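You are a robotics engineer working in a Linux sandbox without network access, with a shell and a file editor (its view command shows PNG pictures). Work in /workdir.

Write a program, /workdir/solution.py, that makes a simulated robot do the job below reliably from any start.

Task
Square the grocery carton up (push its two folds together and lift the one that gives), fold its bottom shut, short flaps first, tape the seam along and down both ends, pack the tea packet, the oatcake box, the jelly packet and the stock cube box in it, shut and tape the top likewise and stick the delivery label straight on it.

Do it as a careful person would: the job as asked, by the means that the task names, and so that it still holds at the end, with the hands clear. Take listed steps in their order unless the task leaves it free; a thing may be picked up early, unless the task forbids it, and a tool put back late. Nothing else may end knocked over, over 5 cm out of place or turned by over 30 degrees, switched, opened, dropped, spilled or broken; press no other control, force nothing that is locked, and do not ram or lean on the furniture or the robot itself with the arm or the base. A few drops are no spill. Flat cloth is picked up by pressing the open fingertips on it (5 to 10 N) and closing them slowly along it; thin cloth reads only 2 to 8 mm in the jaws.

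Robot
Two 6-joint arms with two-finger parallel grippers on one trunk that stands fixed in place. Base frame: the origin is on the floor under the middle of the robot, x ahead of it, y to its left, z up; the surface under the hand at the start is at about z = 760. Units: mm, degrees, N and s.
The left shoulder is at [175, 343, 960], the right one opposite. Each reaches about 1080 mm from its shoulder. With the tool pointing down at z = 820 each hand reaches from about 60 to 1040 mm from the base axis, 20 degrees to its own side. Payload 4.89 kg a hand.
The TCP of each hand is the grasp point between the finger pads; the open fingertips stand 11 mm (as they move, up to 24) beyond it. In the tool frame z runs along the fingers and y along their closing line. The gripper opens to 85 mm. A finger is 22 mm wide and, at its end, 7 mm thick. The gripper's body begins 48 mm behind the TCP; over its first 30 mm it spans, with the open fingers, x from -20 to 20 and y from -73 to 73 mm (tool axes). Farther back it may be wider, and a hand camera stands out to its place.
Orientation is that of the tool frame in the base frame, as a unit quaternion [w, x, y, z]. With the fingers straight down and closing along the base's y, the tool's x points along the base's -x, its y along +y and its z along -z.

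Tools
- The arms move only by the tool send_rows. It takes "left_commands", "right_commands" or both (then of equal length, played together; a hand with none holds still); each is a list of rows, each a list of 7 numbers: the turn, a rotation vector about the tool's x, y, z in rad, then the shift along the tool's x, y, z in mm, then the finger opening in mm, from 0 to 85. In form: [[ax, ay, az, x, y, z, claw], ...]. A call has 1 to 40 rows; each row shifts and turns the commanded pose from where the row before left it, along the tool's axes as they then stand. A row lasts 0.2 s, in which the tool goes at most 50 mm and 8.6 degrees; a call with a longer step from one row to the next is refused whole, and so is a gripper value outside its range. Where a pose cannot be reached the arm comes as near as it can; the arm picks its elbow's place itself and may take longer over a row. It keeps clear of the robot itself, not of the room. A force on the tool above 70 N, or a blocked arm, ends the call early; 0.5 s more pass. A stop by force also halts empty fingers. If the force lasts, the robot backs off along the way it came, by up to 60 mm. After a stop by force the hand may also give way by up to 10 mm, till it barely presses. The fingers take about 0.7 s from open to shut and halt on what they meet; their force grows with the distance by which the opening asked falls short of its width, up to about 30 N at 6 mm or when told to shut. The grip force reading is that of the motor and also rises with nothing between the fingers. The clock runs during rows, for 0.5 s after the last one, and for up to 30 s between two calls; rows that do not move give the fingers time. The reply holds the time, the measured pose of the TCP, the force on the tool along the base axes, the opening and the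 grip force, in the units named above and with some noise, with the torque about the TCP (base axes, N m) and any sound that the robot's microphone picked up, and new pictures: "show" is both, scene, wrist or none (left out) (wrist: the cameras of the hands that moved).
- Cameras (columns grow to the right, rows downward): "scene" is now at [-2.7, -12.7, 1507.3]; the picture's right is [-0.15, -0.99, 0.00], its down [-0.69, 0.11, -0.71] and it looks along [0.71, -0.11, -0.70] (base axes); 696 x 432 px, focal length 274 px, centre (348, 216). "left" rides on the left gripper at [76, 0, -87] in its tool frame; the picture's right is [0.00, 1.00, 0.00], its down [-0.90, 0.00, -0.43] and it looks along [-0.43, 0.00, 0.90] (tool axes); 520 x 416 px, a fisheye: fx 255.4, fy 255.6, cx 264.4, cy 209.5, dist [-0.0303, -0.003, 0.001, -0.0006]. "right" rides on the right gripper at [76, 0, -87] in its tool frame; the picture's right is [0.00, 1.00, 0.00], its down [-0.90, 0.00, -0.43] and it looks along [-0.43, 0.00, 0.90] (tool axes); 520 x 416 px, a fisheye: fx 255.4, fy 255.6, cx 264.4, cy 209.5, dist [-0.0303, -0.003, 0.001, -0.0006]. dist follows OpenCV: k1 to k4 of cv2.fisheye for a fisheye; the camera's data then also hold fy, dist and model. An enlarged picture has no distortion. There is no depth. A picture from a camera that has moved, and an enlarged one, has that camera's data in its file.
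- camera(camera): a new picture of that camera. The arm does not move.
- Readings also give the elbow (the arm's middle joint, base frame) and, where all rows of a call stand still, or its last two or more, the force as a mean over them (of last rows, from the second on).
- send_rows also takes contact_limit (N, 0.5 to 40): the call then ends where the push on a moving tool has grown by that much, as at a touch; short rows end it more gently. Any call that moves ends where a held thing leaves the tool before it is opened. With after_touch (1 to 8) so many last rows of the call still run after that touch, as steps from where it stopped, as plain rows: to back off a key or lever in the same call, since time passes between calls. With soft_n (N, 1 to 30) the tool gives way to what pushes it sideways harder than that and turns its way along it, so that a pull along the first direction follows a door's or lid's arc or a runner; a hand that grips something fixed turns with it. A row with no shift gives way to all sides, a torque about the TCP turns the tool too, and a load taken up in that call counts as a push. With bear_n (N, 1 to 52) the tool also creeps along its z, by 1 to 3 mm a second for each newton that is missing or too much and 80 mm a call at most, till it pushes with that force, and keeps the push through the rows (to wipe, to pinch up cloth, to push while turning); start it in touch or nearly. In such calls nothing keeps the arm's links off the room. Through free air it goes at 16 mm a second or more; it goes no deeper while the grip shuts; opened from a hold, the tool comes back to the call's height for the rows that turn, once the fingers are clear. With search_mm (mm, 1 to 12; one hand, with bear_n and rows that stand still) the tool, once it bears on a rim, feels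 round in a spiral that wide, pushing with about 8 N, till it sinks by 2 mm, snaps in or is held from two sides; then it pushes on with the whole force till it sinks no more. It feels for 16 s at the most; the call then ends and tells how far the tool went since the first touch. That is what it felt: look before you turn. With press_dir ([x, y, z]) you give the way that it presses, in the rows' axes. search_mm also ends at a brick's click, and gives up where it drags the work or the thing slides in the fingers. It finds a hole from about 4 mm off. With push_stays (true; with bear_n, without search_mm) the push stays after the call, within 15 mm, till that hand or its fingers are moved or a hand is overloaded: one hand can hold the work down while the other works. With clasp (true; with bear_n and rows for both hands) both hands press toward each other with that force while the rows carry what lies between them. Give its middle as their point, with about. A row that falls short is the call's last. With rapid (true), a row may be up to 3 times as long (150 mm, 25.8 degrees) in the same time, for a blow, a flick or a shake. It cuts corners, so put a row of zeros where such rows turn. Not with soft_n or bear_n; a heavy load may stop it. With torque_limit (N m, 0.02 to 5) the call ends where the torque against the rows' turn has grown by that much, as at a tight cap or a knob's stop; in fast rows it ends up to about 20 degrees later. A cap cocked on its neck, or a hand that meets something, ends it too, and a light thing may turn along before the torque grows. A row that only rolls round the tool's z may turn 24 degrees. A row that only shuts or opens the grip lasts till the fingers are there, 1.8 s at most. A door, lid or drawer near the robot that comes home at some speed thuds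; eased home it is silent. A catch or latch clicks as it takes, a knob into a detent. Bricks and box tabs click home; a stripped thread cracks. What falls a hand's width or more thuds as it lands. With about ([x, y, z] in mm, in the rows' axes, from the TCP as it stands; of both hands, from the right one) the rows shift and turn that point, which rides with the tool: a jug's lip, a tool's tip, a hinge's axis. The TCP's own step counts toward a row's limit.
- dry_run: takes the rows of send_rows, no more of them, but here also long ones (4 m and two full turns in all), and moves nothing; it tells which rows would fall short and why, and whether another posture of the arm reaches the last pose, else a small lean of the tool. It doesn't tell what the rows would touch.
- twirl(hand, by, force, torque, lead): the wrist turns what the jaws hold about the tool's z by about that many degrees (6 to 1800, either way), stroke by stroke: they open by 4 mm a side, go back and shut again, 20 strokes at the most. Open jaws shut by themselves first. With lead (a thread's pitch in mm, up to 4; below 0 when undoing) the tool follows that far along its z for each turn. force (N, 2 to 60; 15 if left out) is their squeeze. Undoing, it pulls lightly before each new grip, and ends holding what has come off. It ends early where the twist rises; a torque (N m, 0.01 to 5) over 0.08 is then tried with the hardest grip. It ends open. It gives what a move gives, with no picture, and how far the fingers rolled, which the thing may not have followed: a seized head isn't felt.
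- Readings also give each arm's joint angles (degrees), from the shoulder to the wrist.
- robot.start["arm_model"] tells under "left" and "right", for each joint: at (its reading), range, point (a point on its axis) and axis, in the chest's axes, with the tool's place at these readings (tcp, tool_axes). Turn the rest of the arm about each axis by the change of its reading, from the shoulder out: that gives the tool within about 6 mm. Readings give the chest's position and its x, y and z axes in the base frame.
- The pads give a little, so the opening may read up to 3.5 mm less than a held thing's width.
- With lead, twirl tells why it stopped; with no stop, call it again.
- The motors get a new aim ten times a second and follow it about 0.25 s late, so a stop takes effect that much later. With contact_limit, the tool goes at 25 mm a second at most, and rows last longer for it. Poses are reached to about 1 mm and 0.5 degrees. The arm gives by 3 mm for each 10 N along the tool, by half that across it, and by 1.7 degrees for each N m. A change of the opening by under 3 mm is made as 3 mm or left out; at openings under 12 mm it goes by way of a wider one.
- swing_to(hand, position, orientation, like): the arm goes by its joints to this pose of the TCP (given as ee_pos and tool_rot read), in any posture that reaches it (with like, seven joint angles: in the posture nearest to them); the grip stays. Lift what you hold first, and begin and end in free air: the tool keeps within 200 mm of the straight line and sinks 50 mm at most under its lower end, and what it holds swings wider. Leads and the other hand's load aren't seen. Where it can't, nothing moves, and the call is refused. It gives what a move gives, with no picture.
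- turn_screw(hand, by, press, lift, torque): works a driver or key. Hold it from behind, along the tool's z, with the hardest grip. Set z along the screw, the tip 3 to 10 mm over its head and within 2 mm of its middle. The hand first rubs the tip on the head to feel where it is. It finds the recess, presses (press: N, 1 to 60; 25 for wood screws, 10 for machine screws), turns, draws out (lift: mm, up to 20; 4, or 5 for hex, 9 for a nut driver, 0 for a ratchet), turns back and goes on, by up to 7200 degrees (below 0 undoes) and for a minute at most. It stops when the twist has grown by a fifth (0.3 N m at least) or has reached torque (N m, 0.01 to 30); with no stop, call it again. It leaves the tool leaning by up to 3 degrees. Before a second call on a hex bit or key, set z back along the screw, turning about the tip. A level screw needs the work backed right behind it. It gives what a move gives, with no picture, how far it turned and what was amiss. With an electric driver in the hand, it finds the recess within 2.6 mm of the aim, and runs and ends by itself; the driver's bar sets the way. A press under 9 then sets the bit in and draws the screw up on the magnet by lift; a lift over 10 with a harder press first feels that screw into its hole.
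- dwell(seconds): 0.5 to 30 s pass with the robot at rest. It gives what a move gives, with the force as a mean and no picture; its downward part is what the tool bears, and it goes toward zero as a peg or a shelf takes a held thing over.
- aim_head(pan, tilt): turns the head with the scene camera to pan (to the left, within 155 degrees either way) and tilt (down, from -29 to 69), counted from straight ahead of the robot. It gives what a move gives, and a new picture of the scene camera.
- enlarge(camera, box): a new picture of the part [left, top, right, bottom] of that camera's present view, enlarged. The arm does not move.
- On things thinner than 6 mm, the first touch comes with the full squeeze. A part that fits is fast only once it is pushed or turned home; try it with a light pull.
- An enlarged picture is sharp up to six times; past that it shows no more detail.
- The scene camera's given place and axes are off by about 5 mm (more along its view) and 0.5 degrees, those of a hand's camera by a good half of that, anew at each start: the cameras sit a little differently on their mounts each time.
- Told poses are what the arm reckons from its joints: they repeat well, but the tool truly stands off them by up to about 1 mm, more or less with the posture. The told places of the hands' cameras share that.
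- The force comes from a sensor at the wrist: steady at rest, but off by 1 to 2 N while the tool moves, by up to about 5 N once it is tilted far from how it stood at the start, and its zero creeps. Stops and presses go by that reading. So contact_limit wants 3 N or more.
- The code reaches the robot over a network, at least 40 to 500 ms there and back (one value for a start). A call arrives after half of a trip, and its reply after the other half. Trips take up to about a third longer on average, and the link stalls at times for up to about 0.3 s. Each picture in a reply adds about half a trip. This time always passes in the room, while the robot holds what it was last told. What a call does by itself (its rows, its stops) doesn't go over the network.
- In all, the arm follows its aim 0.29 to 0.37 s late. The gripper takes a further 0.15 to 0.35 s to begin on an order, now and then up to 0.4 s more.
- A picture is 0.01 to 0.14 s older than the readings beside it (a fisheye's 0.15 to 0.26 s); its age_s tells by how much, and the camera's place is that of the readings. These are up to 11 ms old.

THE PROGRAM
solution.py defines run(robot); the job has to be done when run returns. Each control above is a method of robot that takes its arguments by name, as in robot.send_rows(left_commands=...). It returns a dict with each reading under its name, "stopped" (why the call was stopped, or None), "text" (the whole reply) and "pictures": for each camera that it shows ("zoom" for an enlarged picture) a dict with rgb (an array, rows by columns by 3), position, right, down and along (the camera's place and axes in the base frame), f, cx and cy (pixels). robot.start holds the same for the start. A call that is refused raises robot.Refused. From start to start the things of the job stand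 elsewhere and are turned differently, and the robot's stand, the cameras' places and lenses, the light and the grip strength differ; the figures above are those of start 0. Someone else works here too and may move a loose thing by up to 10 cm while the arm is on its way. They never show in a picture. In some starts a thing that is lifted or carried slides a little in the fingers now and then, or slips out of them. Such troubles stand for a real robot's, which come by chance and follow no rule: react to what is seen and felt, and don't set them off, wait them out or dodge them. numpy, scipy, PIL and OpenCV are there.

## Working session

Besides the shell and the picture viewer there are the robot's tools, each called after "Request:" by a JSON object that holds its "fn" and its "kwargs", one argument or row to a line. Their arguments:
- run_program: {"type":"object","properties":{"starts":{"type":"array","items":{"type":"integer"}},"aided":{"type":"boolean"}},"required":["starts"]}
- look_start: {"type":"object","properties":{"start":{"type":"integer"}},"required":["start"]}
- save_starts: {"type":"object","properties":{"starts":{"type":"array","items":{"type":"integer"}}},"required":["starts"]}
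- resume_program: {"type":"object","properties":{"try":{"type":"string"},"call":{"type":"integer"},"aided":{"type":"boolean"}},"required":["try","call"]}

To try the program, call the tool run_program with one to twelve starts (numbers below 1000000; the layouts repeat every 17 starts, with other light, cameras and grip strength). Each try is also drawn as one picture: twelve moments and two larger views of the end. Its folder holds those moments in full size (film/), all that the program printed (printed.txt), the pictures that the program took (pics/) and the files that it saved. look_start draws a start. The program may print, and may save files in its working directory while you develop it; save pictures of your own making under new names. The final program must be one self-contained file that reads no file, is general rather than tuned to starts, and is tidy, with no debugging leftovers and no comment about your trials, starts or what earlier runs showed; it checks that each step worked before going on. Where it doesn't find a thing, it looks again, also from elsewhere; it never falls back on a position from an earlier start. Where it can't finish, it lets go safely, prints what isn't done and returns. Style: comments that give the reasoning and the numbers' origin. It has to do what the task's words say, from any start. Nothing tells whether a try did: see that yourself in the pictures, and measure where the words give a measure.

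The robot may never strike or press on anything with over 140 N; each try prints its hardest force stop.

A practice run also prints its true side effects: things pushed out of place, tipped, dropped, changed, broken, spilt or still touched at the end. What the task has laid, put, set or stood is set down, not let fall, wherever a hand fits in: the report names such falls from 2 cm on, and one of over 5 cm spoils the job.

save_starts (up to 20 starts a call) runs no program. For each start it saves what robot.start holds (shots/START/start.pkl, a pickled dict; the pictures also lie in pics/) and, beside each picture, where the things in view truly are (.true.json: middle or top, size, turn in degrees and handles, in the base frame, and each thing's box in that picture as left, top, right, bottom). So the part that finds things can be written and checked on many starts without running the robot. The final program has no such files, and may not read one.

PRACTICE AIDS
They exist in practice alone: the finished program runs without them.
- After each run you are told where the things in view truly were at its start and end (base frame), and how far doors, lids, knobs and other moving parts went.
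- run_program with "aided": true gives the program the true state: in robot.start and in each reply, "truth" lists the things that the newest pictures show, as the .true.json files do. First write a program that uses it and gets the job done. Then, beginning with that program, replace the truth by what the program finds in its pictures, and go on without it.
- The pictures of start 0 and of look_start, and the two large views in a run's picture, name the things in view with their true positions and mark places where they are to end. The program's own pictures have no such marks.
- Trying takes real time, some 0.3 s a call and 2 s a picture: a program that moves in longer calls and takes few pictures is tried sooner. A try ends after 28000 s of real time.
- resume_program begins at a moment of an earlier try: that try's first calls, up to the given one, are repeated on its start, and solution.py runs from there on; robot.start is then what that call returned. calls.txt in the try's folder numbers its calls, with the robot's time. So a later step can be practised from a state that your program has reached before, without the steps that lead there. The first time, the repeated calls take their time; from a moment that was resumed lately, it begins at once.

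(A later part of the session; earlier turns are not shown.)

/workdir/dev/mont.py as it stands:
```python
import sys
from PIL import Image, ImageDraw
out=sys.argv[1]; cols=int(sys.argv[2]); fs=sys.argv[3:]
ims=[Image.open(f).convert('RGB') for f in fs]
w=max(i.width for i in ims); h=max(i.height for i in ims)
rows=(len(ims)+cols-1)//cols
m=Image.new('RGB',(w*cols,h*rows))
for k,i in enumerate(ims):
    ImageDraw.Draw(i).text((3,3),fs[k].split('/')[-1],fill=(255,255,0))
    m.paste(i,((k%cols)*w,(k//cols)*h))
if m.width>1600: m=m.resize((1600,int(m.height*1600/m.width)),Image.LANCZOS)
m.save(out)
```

View /workdir/pics/a.png

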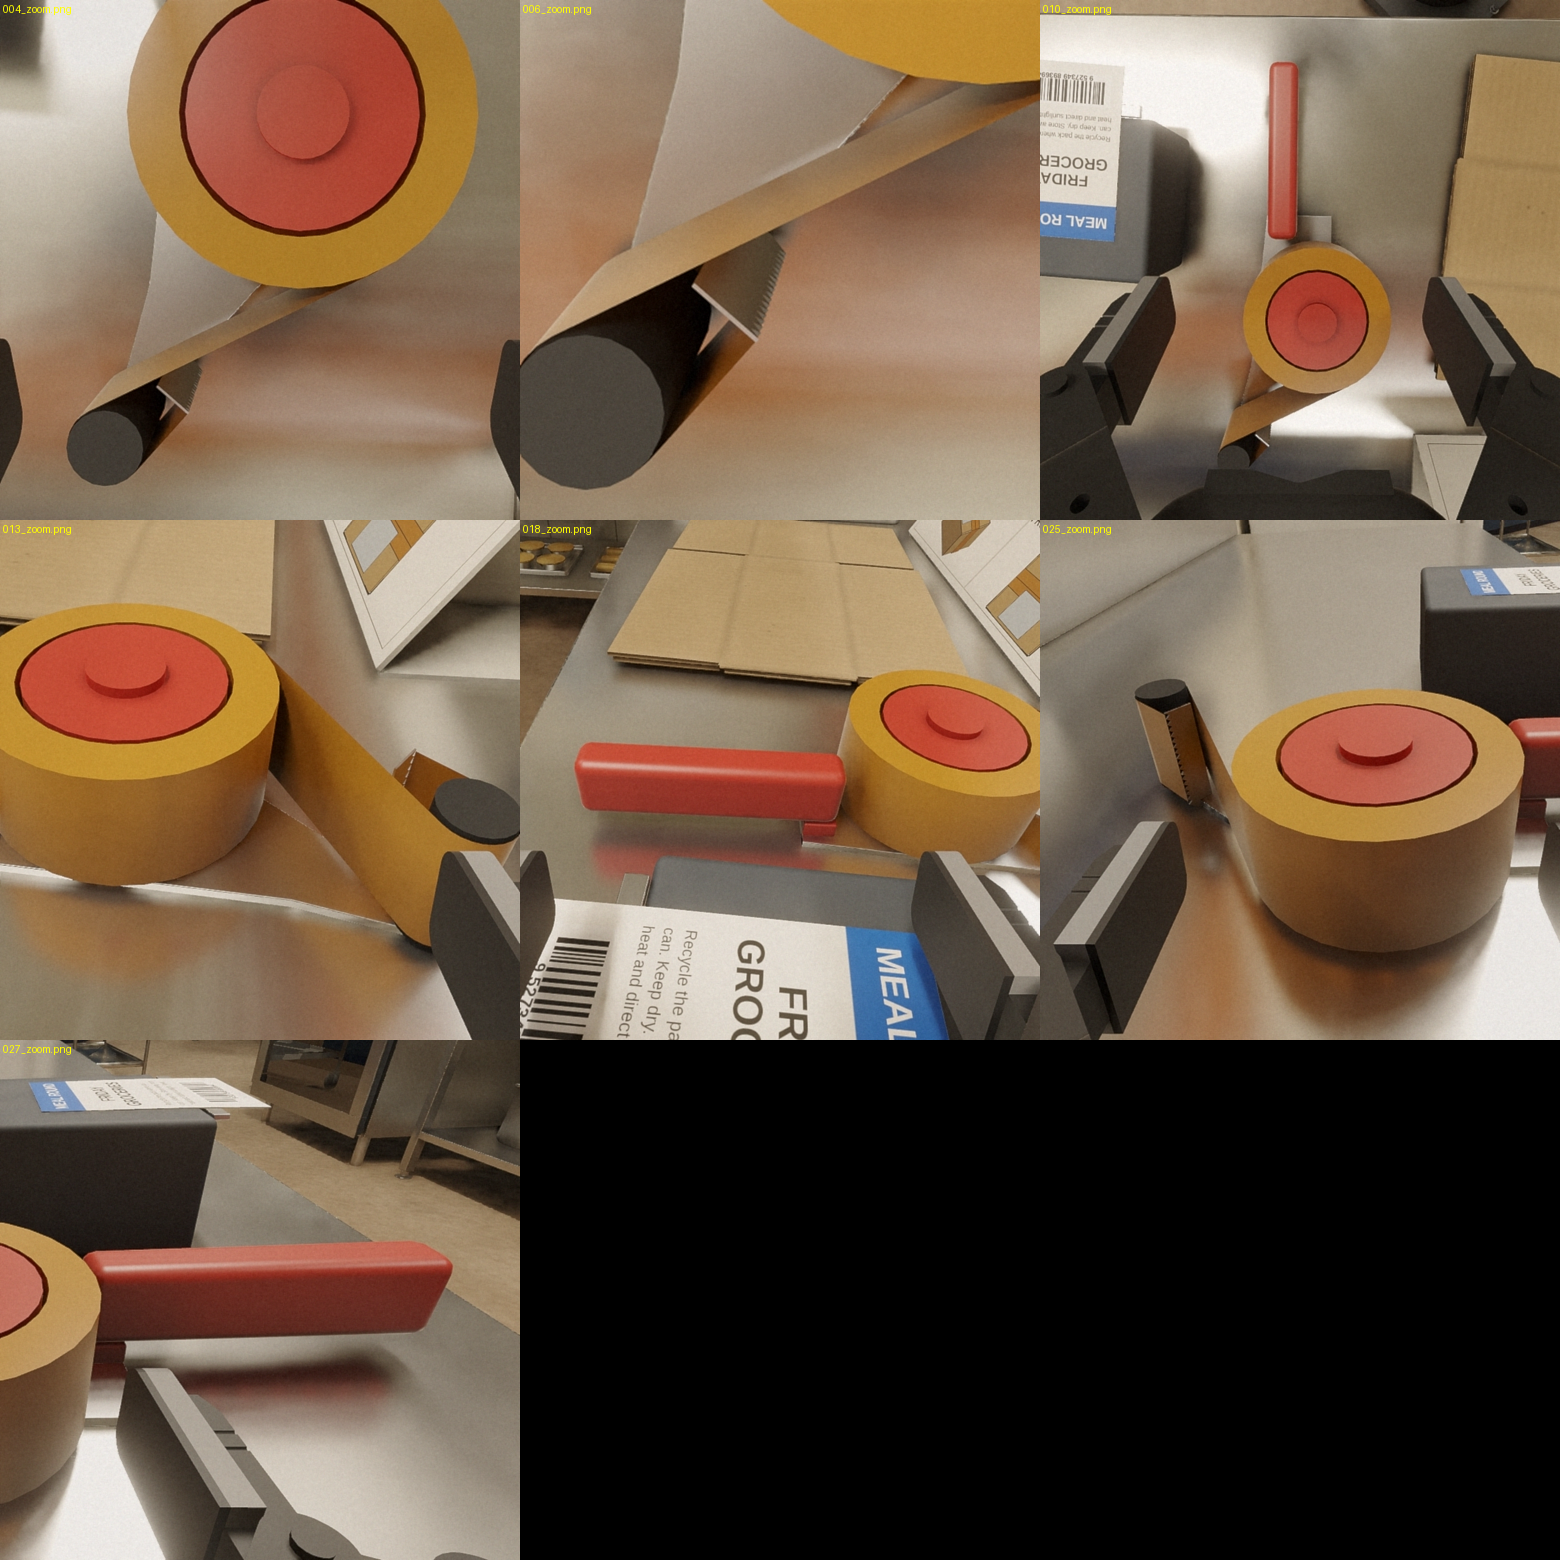

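```bash
cd /workdir; cat > dev/geo.py <<'EOF'
import json, math, numpy as np
def load(path):
    c=json.load(open(path.replace('.png','.json')))
    for k in ('position','right','down','along'): c[k]=np.array(c[k],float)
    return c
def ray(c,u,v):
    x=(u-c['cx'])/c['f']; y=(v-c['cy'])/c.get('fy',c['f'])
    if c.get('model')=='fisheye':
        r=math.hypot(x,y); th=r; k=c['dist']
        for _ in range(10): th=r/(1+k[0]*th**2+k[1]*th**4+k[2]*th**6+k[3]*th**8)
        s=math.sin(th)/max(r,1e-9); d=np.array([x*s,y*s,math.cos(th)])
    else: d=np.array([x,y,1.]); d/=np.linalg.norm(d)
    return c['right']*d[0]+c['down']*d[1]+c['along']*d[2]
def onz(c,u,v,z):
    d=ray(c,u,v); return c['position']+d*(z-c['position'][2])/d[2]
def tri(obs):
    A=np.zeros((3,3)); b=np.zeros(3); L=[]
    for c,u,v in obs:
        d=ray(c,u,v); M=np.eye(3)-np.outer(d,d); A+=M; b+=M@c['position']; L.append((M,c['position']))
    P=np.linalg.solve(A,b)
    return P.round(1),[round(float(np.linalg.norm(M@(P-p))),1) for M,p in L]
EOF
python3 - <<'EOF'
import sys; sys.path.insert(0,'dev')
from geo import *
C={n:load(f'runs/004_start0/pics/{n}_zoom.png') for n in ['004','006','010','013','018','025','027']}
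print('roller',tri([(C['004'],105,447),(C['010'],194,458),(C['013'],477,290),(C['025'],121,170)]))
print('hub',tri([(C['004'],303,113),(C['010'],277,322),(C['013'],125,150),(C['025'],335,225)]))
print('bladetip',tri([(C['004'],189,413),(C['006'],238,341),(C['013'],416,230),(C['025'],128,189)]))
for n,u,v,z in [('006',238,341,813),('006',173,287,813),('006',65,412,814),('006',144,412,814),('006',65,489,814),('004',128,115,813),('004',478,115,813),('004',303,289,813),('004',180,113,814),('004',426,113,814),
   ('010',230,62,805),('010',258,62,805),('010',229,238,805),('010',257,238,805),('010',292,215,763),('010',227,215,763),('004',262,286,763),('004',157,213,763),('004',128,367,763)]:
    print(n,u,v,onz(C[n],u,v,z).round(1))
print('handle corner', tri([(C['010'],229,62),(C['018'],56,236)]), tri([(C['010'],258,62),(C['027'],452,225)]))
print('handle bottom', onz(C['018'],64,287,773), onz(C['027'],427,289,773))
EOF
```

```text
roller (array([ 899.4, -449.7,  814.6]), [0.5, 0.8, 1.0, 0.1])
hub (array([ 794.3, -386.9,  815.8]), [0.9, 0.7, 0.6, 0.8])
bladetip (array([ 887.9, -423.7,  815.7]), [0.8, 0.6, 1.5, 1.2])
006 238 341 [ 888.6 -423.4  813. ]
006 173 287 [ 880.1 -433.4  813. ]
006 65 412 [ 899.5 -450.3  814. ]
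006 144 412 [ 899.5 -437.9  814. ]
006 65 489 [ 911.8 -450.4  814. ]
004 128 115 [ 793.7 -441.9  813. ]
004 478 115 [ 793.7 -332.2  813. ]
004 303 289 [ 848.5 -386.8  813. ]
004 180 113 [ 793.2 -425.5  814. ]
004 426 113 [ 793.2 -348.8  814. ]
010 230 62 [ 604.2 -421.9  805. ]
010 258 62 [ 604.2 -401.2  805. ]
010 229 238 [ 734.2 -423.1  805. ]
010 257 238 [ 734.3 -402.   805. ]
010 292 215 [ 718.2 -371.7  763. ]
010 227 215 [ 718.2 -428.3  763. ]
004 262 286 [ 854.  -399.4  763. ]
004 157 213 [ 825.3 -440.5  763. ]
004 128 367 [ 886.3 -452.4  763. ]
handle corner (array([ 607.2, -422.1,  811. ]), [0.5, 0.5]) (array([ 604.6, -401.6,  804.5]), [0.7, 0.7])
handle bottom [ 605.19383066 -418.79511951  773.        ] [ 598.65823964 -405.61991824  773.        ]
```

```bash
cd /workdir
cat > dev/core.py <<'EOF'
import math

import cv2
import numpy as np
from scipy.spatial.transform import Rotation

HANDS = ("left", "right")
UP = np.array([0.0, 0.0, 1.0])


def vec(*a):
    return np.array(a, float)


def unit(v):
    v = np.asarray(v, float)
    return v / np.linalg.norm(v)


def turn(axis, degrees):
    return Rotation.from_rotvec(unit(axis) * math.radians(degrees)).as_matrix()


def frame(z, y=None, x=None):
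    """Tool orientation with the fingers along z and the closing line (or the camera's side) as near y (or x) as can be."""
    z = unit(z)
    if y is None:
        y = np.cross(z, x)
    y = np.asarray(y, float)
    y = unit(y - z * (y @ z))
    return np.column_stack([np.cross(y, z), y, z])


def angle_between(Ra, Rb):
    return math.degrees(np.linalg.norm(Rotation.from_matrix(Ra.T @ Rb).as_rotvec()))


def tip_reach(opening):
    """How far the fingertips stand beyond the TCP: 11 mm open, 24 mm shut, on the arc of the 57 mm links."""
    return 24.0 - 56.9 + math.sqrt(57.15 ** 2 - (opening / 2 - 5.2) ** 2)


DOWN = frame([0, 0, -1], y=[0, 1, 0])


class Arm:
    """Forward and inverse kinematics from the model that the robot gives at the start."""

    def __init__(self, start, hand):
        m = start["arm_model"][hand]
        chest = np.array(start["chest position"], float)
        self.live = [i for i, a in enumerate(m["axis"]) if np.linalg.norm(a) > 0.5]
        self.at = np.array(m["at"], float)[self.live]
        self.range = np.array(m["range"], float)[self.live]
        self.point = np.array(m["point"], float)[self.live] + chest
        self.axis = np.array([unit(m["axis"][i]) for i in self.live])
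        self.tcp = np.array(m["tcp"], float) + chest
        self.tool = Rotation.from_matrix(np.array(m["tool_axes"], float).T).as_matrix()

    def forward(self, q):
        turns = Rotation.from_rotvec(self.axis * np.radians(q - self.at)[:, None]).as_matrix()
        R, t = np.eye(3), np.zeros(3)
        points, axes = [], []
        for p, a, Ri in zip(self.point, self.axis, turns):
            points.append(R @ p + t)
            axes.append(R @ a)
            t = t + R @ (p - Ri @ p)
            R = R @ Ri
        return R @ self.tcp + t, R @ self.tool, np.array(points), np.array(axes)

    def inverse(self, p, R, q):
        """Joint angles for a pose, followed from q; None if there are none near."""
        q = np.array(q, float)
        for _ in range(60):
            p0, R0, points, axes = self.forward(q)
            err = np.r_[(p - p0) / 300, Rotation.from_matrix(R @ R0.T).as_rotvec()]
            if np.linalg.norm(err) < 1e-3:
                return q
            J = np.vstack([np.cross(axes, p0 - points).T / 300, axes.T])
            step = np.linalg.solve(J.T @ J + 1e-4 * np.eye(6), J.T @ err)
            q += np.degrees(step * min(1.0, 0.3 / np.abs(step).max()))
        return None


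class Rig:
    """Moves the hands through poses given in the base frame."""

    def __init__(self, robot):
        self.robot = robot
        self.now = robot.start
        self.aim = {h: self.pose(h) for h in HANDS}
        self.claw = {h: min(85.0, max(0.0, self.now[h + "_width"])) for h in HANDS}

    def pose(self, hand):
        w, x, y, z = self.now[hand + "_tool_rot"]
        return np.array(self.now[hand + "_ee_pos"], float), Rotation.from_quat([x, y, z, w]).as_matrix()

    def force(self, hand):
        return np.array(self.now[hand + "_ft_force"], float)

    def width(self, hand):
        return float(self.now[hand + "_width"])

    def move(self, left=None, right=None, step=45.0, spin=8.0, **options):
        """Each hand's list holds (position, orientation[, opening]); the lists are played point by point together."""
        paths = {h: list(p) for h, p in zip(HANDS, (left, right)) if p}
        rows = {h: [] for h in paths}
        for k in range(max(len(p) for p in paths.values())):
            legs, n = {}, 1
            for h, path in paths.items():
                goal = path[min(k, len(path) - 1)]
                p, R = self.aim[h]
                if len(goal) > 2:
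                    self.claw[h] = float(goal[2])
                legs[h] = np.asarray(goal[0], float) - p, Rotation.from_matrix(R.T @ goal[1]).as_rotvec()
                n = max(n, math.ceil(np.linalg.norm(legs[h][0]) / step - 1e-6),
                        math.ceil(math.degrees(np.linalg.norm(legs[h][1])) / spin - 1e-6))
            for h, (shift, rotvec) in legs.items():
                p, R = self.aim[h]
                for _ in range(n):
                    rows[h].append([*(rotvec / n).tolist(), *(R.T @ shift / n).tolist(), self.claw[h]])
                    R = R @ Rotation.from_rotvec(rotvec / n).as_matrix()
                self.aim[h] = p + shift, R
        total = len(next(iter(rows.values())))
        for i in range(0, total, 40):
            self.now = self.robot.send_rows(**{h + "_commands": r[i:i + 40] for h, r in rows.items()}, **options)
            if self.now["stopped"]:
                for h in rows:
                    self.aim[h] = self.pose(h)
                break
        return self.now["stopped"]
EOF
cat > dev/dbg.py <<'EOF'

import json
np.set_printoptions(precision=1, suppress=True, linewidth=200)
def st(g, tag='', hands=HANDS):
    s = tag + ' t=%.0f' % g.now['t']
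    for h in hands:
        p, R = g.pose(h)
        s += ' | %s %s e%s a%.1f F%s w%.1f' % (h[0], p, p - g.aim[h][0], angle_between(R, g.aim[h][1]), g.force(h), g.width(h))
    if g.now['stopped']: s += ' STOP ' + str(g.now['stopped'])
    print(s)
def truth(r):
    return {t['name'].replace('grocery carton ', ''): t for t in r.get('truth', [])}
def tr(r, extra=()):
    T = truth(r); out = []
    for n in sorted(T):
        t = T[n]
        if 'now' in t: out.append('%s=%.0f' % (''.join(w[0] for w in n.split()), t['now']))
        elif n == 'grocery carton' or n == 'inside' or any(e in n for e in extra):
            out.append('%s %s y%s t%s' % (n[:8], t.get('centre', t.get('top')), t.get('yaw'), t.get('tilt')))
    print('   truth:', '; '.join(out)); return T
def shot(g, box=(230, 130, 430, 260), extra=()):
    r = g.robot.enlarge(camera='scene', box=list(box))
    return tr(r, extra)
EOF
cat > dev/mk.sh <<'EOF'
#!/bin/bash
# usage: mk.sh file...   -> solution.py
cd /workdir/dev; cat "$@" > ../solution.py; python3 -m py_compile ../solution.py
EOF
chmod +x dev/mk.sh
cat > dev/e1.py <<'EOF'

def run(robot):
    g = Rig(robot)
    C = vec(750, 15, 0); yaw = -96
    U = turn(UP, yaw) @ vec(1, 0, 0); W = np.cross(UP, U)
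    P = lambda u, w, z: C + U * u + W * w + UP * z
    # table touch with the shut right hand
    g.move(right=[(vec(640, -480, 950), DOWN, 0)], left=[(vec(600, 300, 1000), DOWN, 0)]); st(g)
    g.move(right=[(vec(600, -305, 950), DOWN), (vec(600, -312, 795), DOWN)]); st(g)
    g.move(right=[(vec(600, -312, 775), DOWN)], step=2, contact_limit=4); st(g, 'touch'); print(g.now['text'][:300])
    g.move(right=[g.aim['right']] * 3); st(g, 'still')
    g.move(right=[(g.aim['right'][0] - 4 * UP, DOWN)]); st(g, 'press')
    g.move(right=[g.aim['right']] * 3); st(g, 'still')
    g.move(right=[g.aim['right']] * 3); st(g, 'still')
    g.move(right=[(g.aim['right'][0] + 30 * UP, DOWN)]); st(g, 'up')
    RL = frame(-UP * math.cos(.4) + U * math.sin(.4), y=-U)
    RR = frame(-UP, y=-U)
    tipL = P(-130, 0, 764); 
    g.move(left=[(tipL - RL[:, 2] * 24 + UP * 100, RL), (tipL - RL[:, 2] * 24, RL)],
           right=[(P(305, 0, 850), RR), (P(305, 0, 762 + 24), RR)]); st(g)
    shot(g)
    g.move(right=[(P(280, 0, 762 + 24), RR)], step=2, contact_limit=4); st(g, 'push')
    u0 = (g.pose('right')[0] - C) @ U; print('u0', u0)
    shot(g)
    for a in (10, 20, 40, 60, 75, 90):
        c, s = math.cos(math.radians(a)), math.sin(math.radians(a))
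        g.move(right=[(P(u0 - 170 + 170 * c, 0, 762 + 20 + 170 * s), RR)], step=10); st(g, str(a))
        shot(g)
    g.move(right=[(P(u0 - 100, 0, 1000), RR)], step=10); st(g, 'away')
    shot(g)
    g.now = robot.dwell(seconds=10)
    shot(g)
EOF
dev/mk.sh core.py dbg.py e1.py
```

```text
(no output)
```

Request:
{"fn": "run_program", "kwargs": {
  "starts": [0],
  "aided": true
}}

```text
start 0: the program ran to its end; ended at 41 s after 28 calls; force stops 0; side effects: none; picture: runs/005_start0/film.png
truly, at the start (base frame, mm): tea packet middle [640.0, 247.0, 784.0], turned -88.0 degrees; grocery carton inside top [706.0, 19.0, 848.0], turned -96.0 degrees; oatcake box middle [719.0, 247.0, 784.0], turned -92.0 degrees; jelly packet middle [798.0, 246.0, 778.0], turned -89.0 degrees; stock cube box middle [877.0, 245.0, 777.0], turned -93.0 degrees; delivery label middle [674.0, -557.0, 835.0], turned -94.0 degrees; grocery carton right bottom flap middle [641.0, -180.0, 765.0], turned to -0.0 degrees (shut 90.0, open 0.0); grocery carton back bottom flap middle [640.0, -145.0, 772.0], turned to 0.0 degrees (shut 90.0, open 0.0); grocery carton back wall middle [734.0, -154.0, 772.0], turned to 178.0 degrees (shut 90.0, open 0.0); red tape gun middle [758.0, -397.0, 789.0], turned -1.0 degrees; grocery carton back top flap middle [827.0, -163.0, 772.0], turned to 0.0 degrees (shut 90.0, open 0.0); label feeder middle [700.0, -559.0, 797.0], turned -94.0 degrees; grocery carton front bottom flap middle [657.0, 24.0, 762.0], turned to 0.0 degrees (shut 90.0, open 0.0); grocery carton left bottom flap middle [664.0, 59.0, 769.0], turned to 0.0 degrees (shut 90.0, open 0.0); grocery carton left wall middle [754.0, 50.0, 769.0], turned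 to 2.0 degrees (shut 90.0, open 0.0)
truly, at the end (base frame, mm): grocery carton middle [752.0, 22.0, 762.0], turned -96.0 degrees; tea packet middle [640.0, 248.0, 784.0], turned -88.0 degrees; grocery carton inside top [707.0, 26.0, 848.0], turned -96.0 degrees; oatcake box middle [719.0, 247.0, 784.0], turned -92.0 degrees; jelly packet middle [798.0, 246.0, 778.0], turned -89.0 degrees; stock cube box middle [877.0, 246.0, 777.0], turned -93.0 degrees; delivery label middle [674.0, -557.0, 835.0], turned -94.0 degrees; grocery tray middle [759.0, 247.0, 766.0], turned -90.0 degrees; grocery carton left wall middle [755.0, 57.0, 769.0], turned to 2.0 degrees (shut 90.0, open 0.0); grocery carton left top flap middle [844.0, 48.0, 769.0], turned to 0.0 degrees (shut 90.0, open 0.0); grocery carton left bottom flap middle [666.0, 66.0, 769.0], turned to 0.0 degrees (shut 90.0, open 0.0); grocery carton front top flap middle [845.0, 12.0, 762.0], turned to 0.0 degrees (shut 90.0, open 0.0); grocery carton front bottom flap middle [658.0, 31.0, 762.0], turned to 0.0 degrees (shut 90.0, open 0.0); grocery carton back wall middle [735.0, -147.0, 772.0], turned to 178.0 degrees (shut 90.0, open 0.0); grocery carton back bottom flap middle [641.0, -138.0, 772.0], turned to 0.0 degrees (shut 90.0, open 0.0); grocery carton back top flap middle [828.0, -157.0, 772.0], turned to 0.0 degrees (shut 90.0, open 0.0)
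truly, parts that move: grocery carton right bottom flap turns from 90 (shut) to 0 (open) degrees: -0 at the start, -0 to -0 on the way, -0 at the end; grocery carton back bottom flap turns from 90 (shut) to 0 (open) degrees: 0 at the start, 0 to 0 on the way, 0 at the end; grocery carton back wall turns from 90 (shut) to 0 (open) degrees: 178 at the start, 178 to 178 on the way, 178 at the end; grocery carton back top flap turns from 90 (shut) to 0 (open) degrees: 0 at the start, 0 to 0 on the way, 0 at the end; grocery carton front bottom flap turns from 90 (shut) to 0 (open) degrees: 0 at the start, 0 to 0 on the way, 0 at the end; grocery carton left bottom flap turns from 90 (shut) to 0 (open) degrees: 0 at the start, 0 to 0 on the way, 0 at the end; grocery carton left wall turns from 90 (shut) to 0 (open) degrees: 2 at the start, 2 to 2 on the way, 2 at the end; grocery carton left top flap turns from 90 (shut) to 0 (open) degrees: 0 at the start, 0 to 0 on the way, 0 at the end
he force on the tool changed by as much as was asked; the commanded pose now lies on the row's line, as far along as the tool got
u0 295.09074726657843
   truth: bbf=0; btf=0; bw=178; grocery  [751.0, 22.0, 762.0] y-96.0 t0; inside [707.0, 26.0, 848.0] y-96.0 tNone; lbf=0; ltf=0; lw=2; rbf=-0
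10 t=19 | l [765.  153.5 786.8] e[ 0.4 -0.1  0.7] a0.2 F[1.  0.7 1. ] w0.0 | r [ 719.  -276.3  811.5] e[-0.4 -0.4 -0. ] a0.4 F[ 0.3 -0.4  0.4] w0.0
   truth: bbf=0; bw=178; ftf=0; grocery  [751.0, 22.0, 762.0] y-96.0 t0; inside [707.0, 26.0, 848.0] y-96.0 tNone; lbf=0; ltf=0; lw=2; rbf=-0
20 t=20 | l [765.  153.5 786.8] e[ 0.4 -0.1  0.7] a0.2 F[0.7 0.6 1.3] w0.0 | r [ 719.9 -268.1  839.5] e[-0.3  0.2 -0.6] a0.4 F[ 0.  -0.4 -0.1] w0.0
   truth: bw=178; fbf=0; ftf=0; grocery  [751.0, 22.0, 762.0] y-96.0 t0; inside [707.0, 26.0, 848.0] y-96.0 tNone; lbf=0; ltf=0; lw=2; rbf=-0
40 t=22 | l [765.  153.5 786.8] e[ 0.4 -0.1  0.7] a0.2 F[0.5 0.7 1.4] w0.0 | r [ 723.  -239.7  891.1] e[-0.3 -0.8 -0.2] a0.4 F[0.2 0.  0.1] w0.0
   truth: bbf=0; bw=178; fbf=0; ftf=0; grocery  [751.0, 22.0, 762.0] y-96.0 t0; inside [707.0, 26.0, 848.0] y-96.0 tNone; lbf=0; ltf=0; lw=2; rbf=-0
60 t=24 | l [765.  153.4 786.9] e[ 0.4 -0.2  0.8] a0.2 F[0.8 0.8 1.3] w0.0 | r [ 727.8 -194.5  929.2] e[-0.2 -0.6 -0. ] a0.4 F[-0.3  0.   0.1] w0.0
   truth: bbf=0; bw=178; fbf=0; ftf=0; grocery  [751.0, 22.0, 762.0] y-96.0 t0; inside [707.0, 26.0, 848.0] y-96.0 tNone; lbf=0; ltf=0; lw=2; rbf=-0
75 t=26 | l [765.  153.4 786.9] e[ 0.4 -0.2  0.8] a0.2 F[1.1 1.2 1.1] w0.0 | r [ 732.3 -154.   946.5] e[-0.  -0.8  0.3] a0.4 F[-0.2 -0.3  0.2] w0.0
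   truth: bbf=0; btf=0; bw=178; fbf=0; ftf=0; grocery  [751.0, 22.0, 762.0] y-96.0 t0; inside [707.0, 26.0, 848.0] y-96.0 tNone; lbf=0; ltf=0; lw=2
90 t=27 | l [765.  153.5 786.9] e[ 0.4 -0.1  0.8] a0.2 F[0.8 0.8 1.4] w0.0 | r [ 736.8 -110.   952. ] e[-0.1 -0.6  0. ] a0.4 F[-0.3 -0.5  0.4] w0.0
   truth: bbf=0; btf=0; bw=178; fbf=0; ftf=0; grocery  [752.0, 22.0, 762.0] y-96.0 t0; inside [707.0, 26.0, 848.0] y-96.0 tNone; lbf=0; ltf=0; lw=2
away t=30 | l [765.  153.5 786.9] e[ 0.4 -0.1  0.8] a0.2 F[0.7 1.2 1.1] w0.0 | r [ 729.7 -180.7  999.6] e[ 0.1 -1.7 -0.4] a0.5 F[0.1 0.1 0. ] w0.0
   truth: bbf=0; btf=0; bw=178; fbf=0; ftf=0; grocery  [752.0, 22.0, 762.0] y-96.0 t0; inside [707.0, 26.0, 848.0] y-96.0 tNone; lbf=0; ltf=0; lw=2
   truth: bbf=0; btf=0; bw=178; fbf=0; ftf=0; grocery  [752.0, 22.0, 762.0] y-96.0 t0; inside [707.0, 26.0, 848.0] y-96.0 tNone; lbf=0; ltf=0; lw=2
```

```bash
cd /workdir; head -22 runs/005_start0/printed.txt | cut -c1-330; python3 dev/mont.py pics/a.png 2 $(ls runs/005_start0/pics/*zoom.png | head -2)
```

```text
 t=3 | l [ 600.5  298.8 1000.4] e[ 0.5 -1.2  0.4] a0.3 F[ 0.2  0.1 -0.2] w0.0 | r [ 639.7 -480.7  949.6] e[-0.3 -0.7 -0.4] a0.4 F[ 0.4 -0.1  0.1] w0.0
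 t=5 | l [ 600.   299.5 1000.6] e[ 0.  -0.5  0.6] a0.2 F[ 0.1 -0.5 -0.1] w0.0 | r [ 599.6 -311.9  795. ] e[-0.4  0.1  0. ] a0.1 F[-0.1  0.1  0.7] w0.0
touch t=7 | l [ 600.1  299.4 1000.5] e[ 0.1 -0.6  0.5] a0.1 F[ 0.3 -0.6  0.4] w0.0 | r [ 599.8 -312.1  783.4] e[0. 0. 0.] a0.0 F[-0.6  0.   0.7] w0.0 STOP stopped in row 8 (right hand): the force on the tool changed by as much as was asked; the commanded pose now lies on the row's line, as far along as the tool got
t: 7.2
left_ee_pos: [600.1, 299.4, 1000.5]
left_tool_rot: [0.0, -0.001, 1.0, 0.0]
left_ft_force: [0.3, -0.6, 0.4]
left_moment: [0.08, 0.03, 0.01]
left_width: 0.0
left_grip_force: 24.4
left_joint angles: [-1.4, 9.4, 0.0, 101.0, 110.5, 90.0, -1.4]
left_elbow: [129.9, 414.8, 1378.9]
right_ee_pos: [599.
still t=8 | l [ 600.1  299.4 1000.5] e[ 0.1 -0.6  0.5] a0.1 F[ 0.1 -0.3 -0.1] w0.0 | r [ 599.8 -312.1  783.4] e[0. 0. 0.] a0.0 F[-0.5  0.   0.4] w0.0
press t=9 | l [ 599.9  299.5 1000.7] e[-0.1 -0.5  0.7] a0.2 F[ 0.2 -0.3  0. ] w0.0 | r [ 599.8 -312.1  783.4] e[0. 0. 4.] a0.0 F[-3.7 -0.3 10.7] w0.0
still t=10 | l [ 599.9  299.5 1000.6] e[-0.1 -0.5  0.6] a0.2 F[ 0.2 -0.8 -0.1] w0.0 | r [ 599.8 -312.1  783.4] e[0. 0. 4.] a0.0 F[-3.2 -0.1 10.1] w0.0
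still t=12 | l [ 599.9  299.5 1000.6] e[-0.1 -0.5  0.6] a0.2 F[ 0.  -0.2 -0.1] w0.0 | r [ 599.8 -312.1  783.4] e[0. 0. 4.] a0.0 F[-3.2 -0.2 10.1] w0.0
up t=13 | l [ 600.3  299.4 1000.3] e[ 0.3 -0.6  0.3] a0.1 F[ 0.1  0.2 -0.5] w0.0 | r [ 599.9 -312.3  808.8] e[ 0.1 -0.2 -0.6] a0.1 F[ 0.2 -0.5 -0.2] w0.0
 t=15 | l [765.  153.1 786.3] e[ 0.4 -0.5  0.2] a0.2 F[0.6 0.9 0.9] w0.0 | r [ 718.4 -288.4  786.6] e[ 0.3 -0.1  0.6] a0.3 F[ 0.  -0.1  0.2] w0.0
   truth: bbf=0; btf=0; bw=178; grocery  [750.0, 15.0, 762.0] y-96.0 t0; inside [706.0, 19.0, 848.0] y-96.0 tNone; lbf=0; ltf=0; lw=2; rbf=-0
push t=17 | l [764.9 153.4 786.9] e[ 0.3 -0.2  0.8] a0.2 F[0.5 0.7 1.4] w0.0 | r [ 719.4 -278.5  786.7] e[0. 0. 0.] a0.0 F[ 0.1 -0.6  0.3] w0.0 STOP stopped in row 8 (right hand): the force on the tool changed by as much as was asked; the commanded pose now lies on the row's line, as far along as the tool got
u0 295.09074726657843
```

View /workdir/pics/a.png

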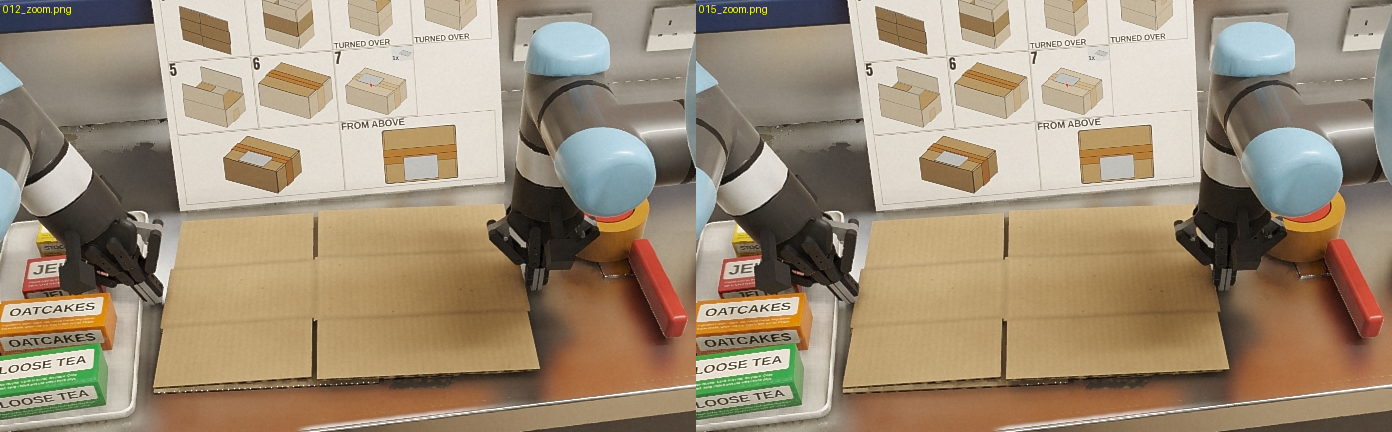

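```bash
cd /workdir
sed -i "s/if g.now\['stopped'\]: s += ' STOP ' + str(g.now\['stopped'\])/if g.now['stopped']: s += ' STOP ' + str(g.now['stopped'])[:60]/" dev/dbg.py
cat >> dev/dbg.py <<'EOF'
def blind(g):
    try: g.robot.aim_head(pan=120, tilt=-20)
    except Exception: pass
def sd(a): return math.sin(math.radians(a))
def cd(a): return math.cos(math.radians(a))
EOF
cat > dev/e1.py <<'EOF'

def run(robot):
    g = Rig(robot)
    C = vec(750, 15, 0); yaw = -96
    U = turn(UP, yaw) @ vec(1, 0, 0); W = np.cross(UP, U)
    P = lambda u, w, z: C + U * u + W * w + UP * z
    op = 50
    def L(u, z, tilt):
        R = frame(-UP * cd(tilt) + U * sd(tilt), x=-U)
        return (P(u, 0, z) - R[:, 2] * tip_reach(op) + R[:, 0] * 11, R, op)
    def Rr(u, z, tilt):
        R = frame(-UP * cd(tilt) - U * sd(tilt), x=-U)
        return (P(u, 0, z) - R[:, 2] * tip_reach(op) - R[:, 0] * 11, R, op)
    g.move(left=[L(-124, 950, 0), L(-124, 761.5, 0)], right=[Rr(296, 950, 20), Rr(296, 769, 20)]); st(g)
    g.move(right=[Rr(275, 769, 20)], step=2, contact_limit=5); st(g, 'push')
    u0 = (g.pose('right')[0] - Rr(0, 769, 20)[0]) @ U; print('u0', u0)
    shot(g)
    g.move(right=[Rr(u0 - 2, 769, 20)]); st(g, 'pre')
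    prev = 2
    for a in (10, 20, 40, 60, 75, 90):
        ls, rs = [], []
        for b in np.linspace(prev, a, 4)[1:]:
            sh = min(90, 170 * (1 - cd(b)))
            tl = np.interp(b, [40, 80], [0, 22])
            ls.append(L(-124 + sh, 761.5 + 22 * sd(tl), tl)); rs.append(Rr(u0 - 2 - 170 + 170 * cd(b) + sh, 763 + 170 * sd(b) - np.interp(b, [2, 30], [0, 10]), 20))
        prev = a
        g.move(left=ls, right=rs, step=10); st(g, str(a))
        shot(g)
    g.move(right=[(g.aim['right'][0] + U * 30, g.aim['right'][1])], step=10); st(g, 'away')
    shot(g)
    g.move(right=[(g.aim['right'][0] + U * 60, g.aim['right'][1])], step=10); st(g, 'away')
    shot(g)
    g.now = robot.dwell(seconds=10)
    shot(g)
    blind(g)
EOF
dev/mk.sh core.py dbg.py e1.py
```

```text
(no output)
```

Request:
{"fn": "run_program", "kwargs": {
  "starts": [0],
  "aided": true
}}

```text
start 0: the program ran to its end; ended at 38 s after 23 calls; force stops 0; side effects: gb left is still touched; picture: runs/006_start0/film.png
truly, at the start (base frame, mm): tea packet middle [640.0, 247.0, 784.0], turned -88.0 degrees; grocery carton inside top [706.0, 19.0, 848.0], turned -96.0 degrees; oatcake box middle [719.0, 247.0, 784.0], turned -92.0 degrees; jelly packet middle [798.0, 246.0, 778.0], turned -89.0 degrees; stock cube box middle [877.0, 245.0, 777.0], turned -93.0 degrees; delivery label middle [674.0, -557.0, 835.0], turned -94.0 degrees; grocery carton right bottom flap middle [641.0, -180.0, 765.0], turned to -0.0 degrees (shut 90.0, open 0.0); grocery carton back bottom flap middle [640.0, -145.0, 772.0], turned to 0.0 degrees (shut 90.0, open 0.0); grocery carton back wall middle [734.0, -154.0, 772.0], turned to 178.0 degrees (shut 90.0, open 0.0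); red tape gun middle [758.0, -397.0, 789.0], turned -1.0 degrees; grocery carton back top flap middle [827.0, -163.0, 772.0], turned to 0.0 degrees (shut 90.0, open 0.0); label feeder middle [700.0, -559.0, 797.0], turned -94.0 degrees; grocery carton front bottom flap middle [657.0, 24.0, 762.0], turned to 0.0 degrees (shut 90.0, open 0.0); grocery carton left bottom flap middle [664.0, 59.0, 769.0], turned to 0.0 degrees (shut 90.0, open 0.0); grocery carton left wall middle [754.0, 50.0, 769.0], turned to 2.0 degrees (shut 90.0, open 0.0)
truly, at the end (base frame, mm): grocery carton middle [739.0, -51.0, 762.0], turned -93.0 degrees; tea packet middle [649.0, 233.0, 784.0], turned -88.0 degrees; grocery carton inside top [695.0, -49.0, 848.0], turned -93.0 degrees; oatcake box middle [728.0, 233.0, 784.0], turned -92.0 degrees; jelly packet middle [807.0, 234.0, 778.0], turned -89.0 degrees; stock cube box middle [886.0, 234.0, 777.0], turned -93.0 degrees; grocery carton left wall middle [741.0, -16.0, 769.0], turned to 2.0 degrees (shut 90.0, open 0.0); grocery carton left top flap middle [831.0, -20.0, 769.0], turned to 0.0 degrees (shut 90.0, open 0.0); grocery carton left bottom flap middle [651.0, -12.0, 769.0], turned to 0.0 degrees (shut 90.0, open 0.0); grocery carton front top flap middle [833.0, -55.0, 762.0], turned to 0.0 degrees (shut 90.0, open 0.0); grocery carton front bottom flap middle [646.0, -47.0, 762.0], turned to 0.0 degrees (shut 90.0, open 0.0); grocery tray middle [767.0, 234.0, 766.0], turned -90.0 degrees; grocery carton back wall middle [732.0, -221.0, 772.0], turned to 178.0 degrees (shut 90.0, open 0.0); grocery carton right bottom flap middle [640.0, -252.0, 765.0], turned to -0.0 degrees (shut 90.0, open 0.0); grocery carton back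 bottom flap middle [638.0, -217.0, 772.0], turned to 0.0 degrees (shut 90.0, open 0.0); red tape gun middle [757.0, -401.0, 789.0], turned -3.0 degrees
truly, parts that move: grocery carton right bottom flap turns from 90 (shut) to 0 (open) degrees: -0 at the start, -0 to -0 on the way, -0 at the end; grocery carton back bottom flap turns from 90 (shut) to 0 (open) degrees: 0 at the start, 0 to 0 on the way, 0 at the end; grocery carton back wall turns from 90 (shut) to 0 (open) degrees: 178 at the start, 178 to 178 on the way, 178 at the end; grocery carton back top flap turns from 90 (shut) to 0 (open) degrees: 0 at the start, 0 to 0 on the way, 0 at the end; grocery carton front bottom flap turns from 90 (shut) to 0 (open) degrees: 0 at the start, 0 to 0 on the way, 0 at the end; grocery carton left bottom flap turns from 90 (shut) to 0 (open) degrees: 0 at the start, 0 to 0 on the way, 0 at the end; grocery carton left wall turns from 90 (shut) to 0 (open) degrees: 2 at the start, 2 to 2 on the way, 2 at the end; grocery carton left top flap turns from 90 (shut) to 0 (open) degrees: 0 at the start, 0 to 0 on the way, 0 at the end
4.5 148.8 790.9] e[0.7 2.1 8.7] a0.9 F[-4.3  5.7 20.9] w52.8 | r [ 719.8 -274.9  806.1] e[ 0.2 -0.5  0.7] a0.2 F[-0.6  0.1  1.6] w50.4
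   truth: bw=178; fbf=0; ftf=0; grocery  [753.0, 31.0, 762.0] y-96.0 t0; inside [709.0, 36.0, 848.0] y-96.0 tNone; lbf=0; ltf=0; lw=2; rbf=-0
20 t=12 | l [763.  141.2 788.1] e[-0.   2.1  5.9] a0.5 F[-4.1  6.  16.2] w54.0 | r [ 719.3 -274.9  830.7] e[-0.3 -0.5  0.3] a0.2 F[-0.3  0.   1.4] w50.4
   truth: bw=178; fbf=0; ftf=0; grocery  [750.0, 27.0, 762.0] y-94.0 t0; inside [705.0, 30.0, 848.0] y-94.0 tNone; lbf=0; ltf=0; lw=2; rbf=-0
40 t=14 | l [761.2 111.1 786.9] e[1.2 1.4 4.7] a0.5 F[ 0.6  2.8 11.7] w50.7 | r [ 719.2 -274.3  878.4] e[-0.4  0.1  0.4] a0.2 F[-0.4  0.1  1.5] w50.4
   truth: bw=178; fbf=0; ftf=0; grocery  [745.0, -2.0, 762.0] y-93.0 t0; inside [700.0, 1.0, 848.0] y-93.0 tNone; lbf=0; ltf=0; lw=2; rbf=-0
60 t=17 | l [756.7  70.3 786.8] e[1.1 1.8 2.9] a0.2 F[1.  5.7 9. ] w51.1 | r [ 719.6 -274.3  916.1] e[0.  0.1 0.2] a0.2 F[-0.5  0.   0.8] w50.4
   truth: bbf=0; bw=178; fbf=0; ftf=0; grocery  [740.0, -45.0, 762.0] y-93.0 t0; inside [695.0, -43.0, 848.0] y-93.0 tNone; lbf=0; ltf=0; lw=2; rbf=-0
75 t=19 | l [756.5  67.6 787.2] e[1.1 1.7 2.5] a0.4 F[1.3 4.8 8.9] w51.1 | r [ 723.2 -238.6  933.7] e[-0.2 -0.1  0.8] a0.2 F[-0.3 -0.4  1.6] w50.4
   truth: bbf=0; bw=178; fbf=0; ftf=0; grocery  [740.0, -50.0, 762.0] y-93.0 t0; inside [695.0, -48.0, 848.0] y-93.0 tNone; lbf=0; ltf=0; lw=2; rbf=-0
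90 t=21 | l [756.4  67.9 787.2] e[1.  1.2 2.4] a0.4 F[1.1 2.9 8.7] w51.1 | r [ 728.  -194.9  939.1] e[ 0.  -0.1  0.4] a0.2 F[-0.3 -0.4  1.4] w50.4
   truth: bbf=0; btf=0; bw=178; fbf=0; ftf=0; grocery  [740.0, -51.0, 762.0] y-93.0 t0; inside [695.0, -49.0, 848.0] y-93.0 tNone; lbf=0; ltf=0; lw=2
away t=22 | l [756.4  67.8 787.2] e[1.  1.1 2.4] a0.4 F[1.  3.6 8.6] w51.1 | r [ 724.9 -224.3  938.6] e[ 0.1  0.3 -0.1] a0.3 F[0.  0.2 1.1] w50.4
   truth: bbf=0; btf=0; bw=178; fbf=0; ftf=0; grocery  [739.0, -51.0, 762.0] y-93.0 t0; inside [695.0, -49.0, 848.0] y-93.0 tNone; lbf=0; ltf=0; lw=2
away t=24 | l [756.3  67.8 787.2] e[0.9 1.1 2.4] a0.4 F[1.3 3.6 9.1] w51.1 | r [ 718.2 -284.4  938.7] e[-0.3 -0.1  0. ] a0.2 F[-0.1 -0.1  1.4] w50.4
   truth: bbf=0; bw=178; fbf=0; ftf=0; grocery  [739.0, -51.0, 762.0] y-93.0 t0; inside [695.0, -49.0, 848.0] y-93.0 tNone; lbf=0; ltf=0; lw=2; rbf=-0
   truth: bbf=0; bw=178; fbf=0; ftf=0; grocery  [739.0, -51.0, 762.0] y-93.0 t0; inside [695.0, -49.0, 848.0] y-93.0 tNone; lbf=0; ltf=0; lw=2; rbf=-0
```

```bash
cd /workdir; cat > dev/e1.py <<'EOF'

def run(robot):
    g = Rig(robot)
    C = vec(750, 15, 0); yaw = -96
    U = turn(UP, yaw) @ vec(1, 0, 0); W = np.cross(UP, U)
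    P = lambda u, w, z: C + U * u + W * w + UP * z
    op = 50
    def L(u, z, tilt):
        R = frame(-UP * cd(tilt) + U * sd(tilt), y=-U)
        return (P(u, 0, z) - R[:, 2] * 23.5 + R[:, 1] * 7, R, 0)
    def Rr(u, z, tilt):
        R = frame(-UP * cd(tilt) - U * sd(tilt), x=-U)
        return (P(u, 0, z) - R[:, 2] * tip_reach(op) - R[:, 0] * 11, R, op)
    g.move(left=[L(-124, 950, 0), L(-124, 850, 0), L(-124, 761.5, 0)], right=[Rr(296, 950, 20), Rr(296, 850, 20), Rr(296, 769, 20)]); st(g)
    g.move(right=[Rr(275, 769, 20)], step=2, contact_limit=5); st(g, 'push')
    u0 = (g.pose('right')[0] - Rr(0, 769, 20)[0]) @ U; print('u0', u0)
    shot(g)
    g.move(right=[Rr(u0 - 2, 769, 20)]); st(g, 'pre')
    prev = 2
    for a in (10, 20, 40, 60, 75, 90):
        ls, rs = [], []
        for b in np.linspace(prev, a, 4)[1:]:
            sh = min(90, 170 * (1 - cd(b)))
            tl = np.interp(b, [40, 80], [0, 35])
            ls.append(L(-124 + sh, 761.5 + 14 * sd(tl), tl)); rs.append(Rr(u0 - 2 - 170 + 170 * cd(b) + sh, 763 + 170 * sd(b) - np.interp(b, [2, 30], [0, 10]), 20))
        prev = a
        g.move(left=ls, right=rs, step=10); st(g, str(a))
        shot(g)
    g.move(right=[(g.aim['right'][0] + U * 30, g.aim['right'][1])], step=10); st(g, 'away')
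    shot(g)
    g.move(right=[(g.aim['right'][0] + U * 60, g.aim['right'][1])], step=10); st(g, 'away')
    shot(g)
    g.now = robot.dwell(seconds=10)
    shot(g)
EOF
cat >> dev/dbg.py <<'EOF'
_log = []
_print = print
def print(*a):
    _log.append(' '.join(str(x) for x in a))
    with open('log.txt', 'a') as f: f.write(_log[-1] + '\n')
EOF
dev/mk.sh core.py dbg.py e1.py
```

```text
(no output)
```

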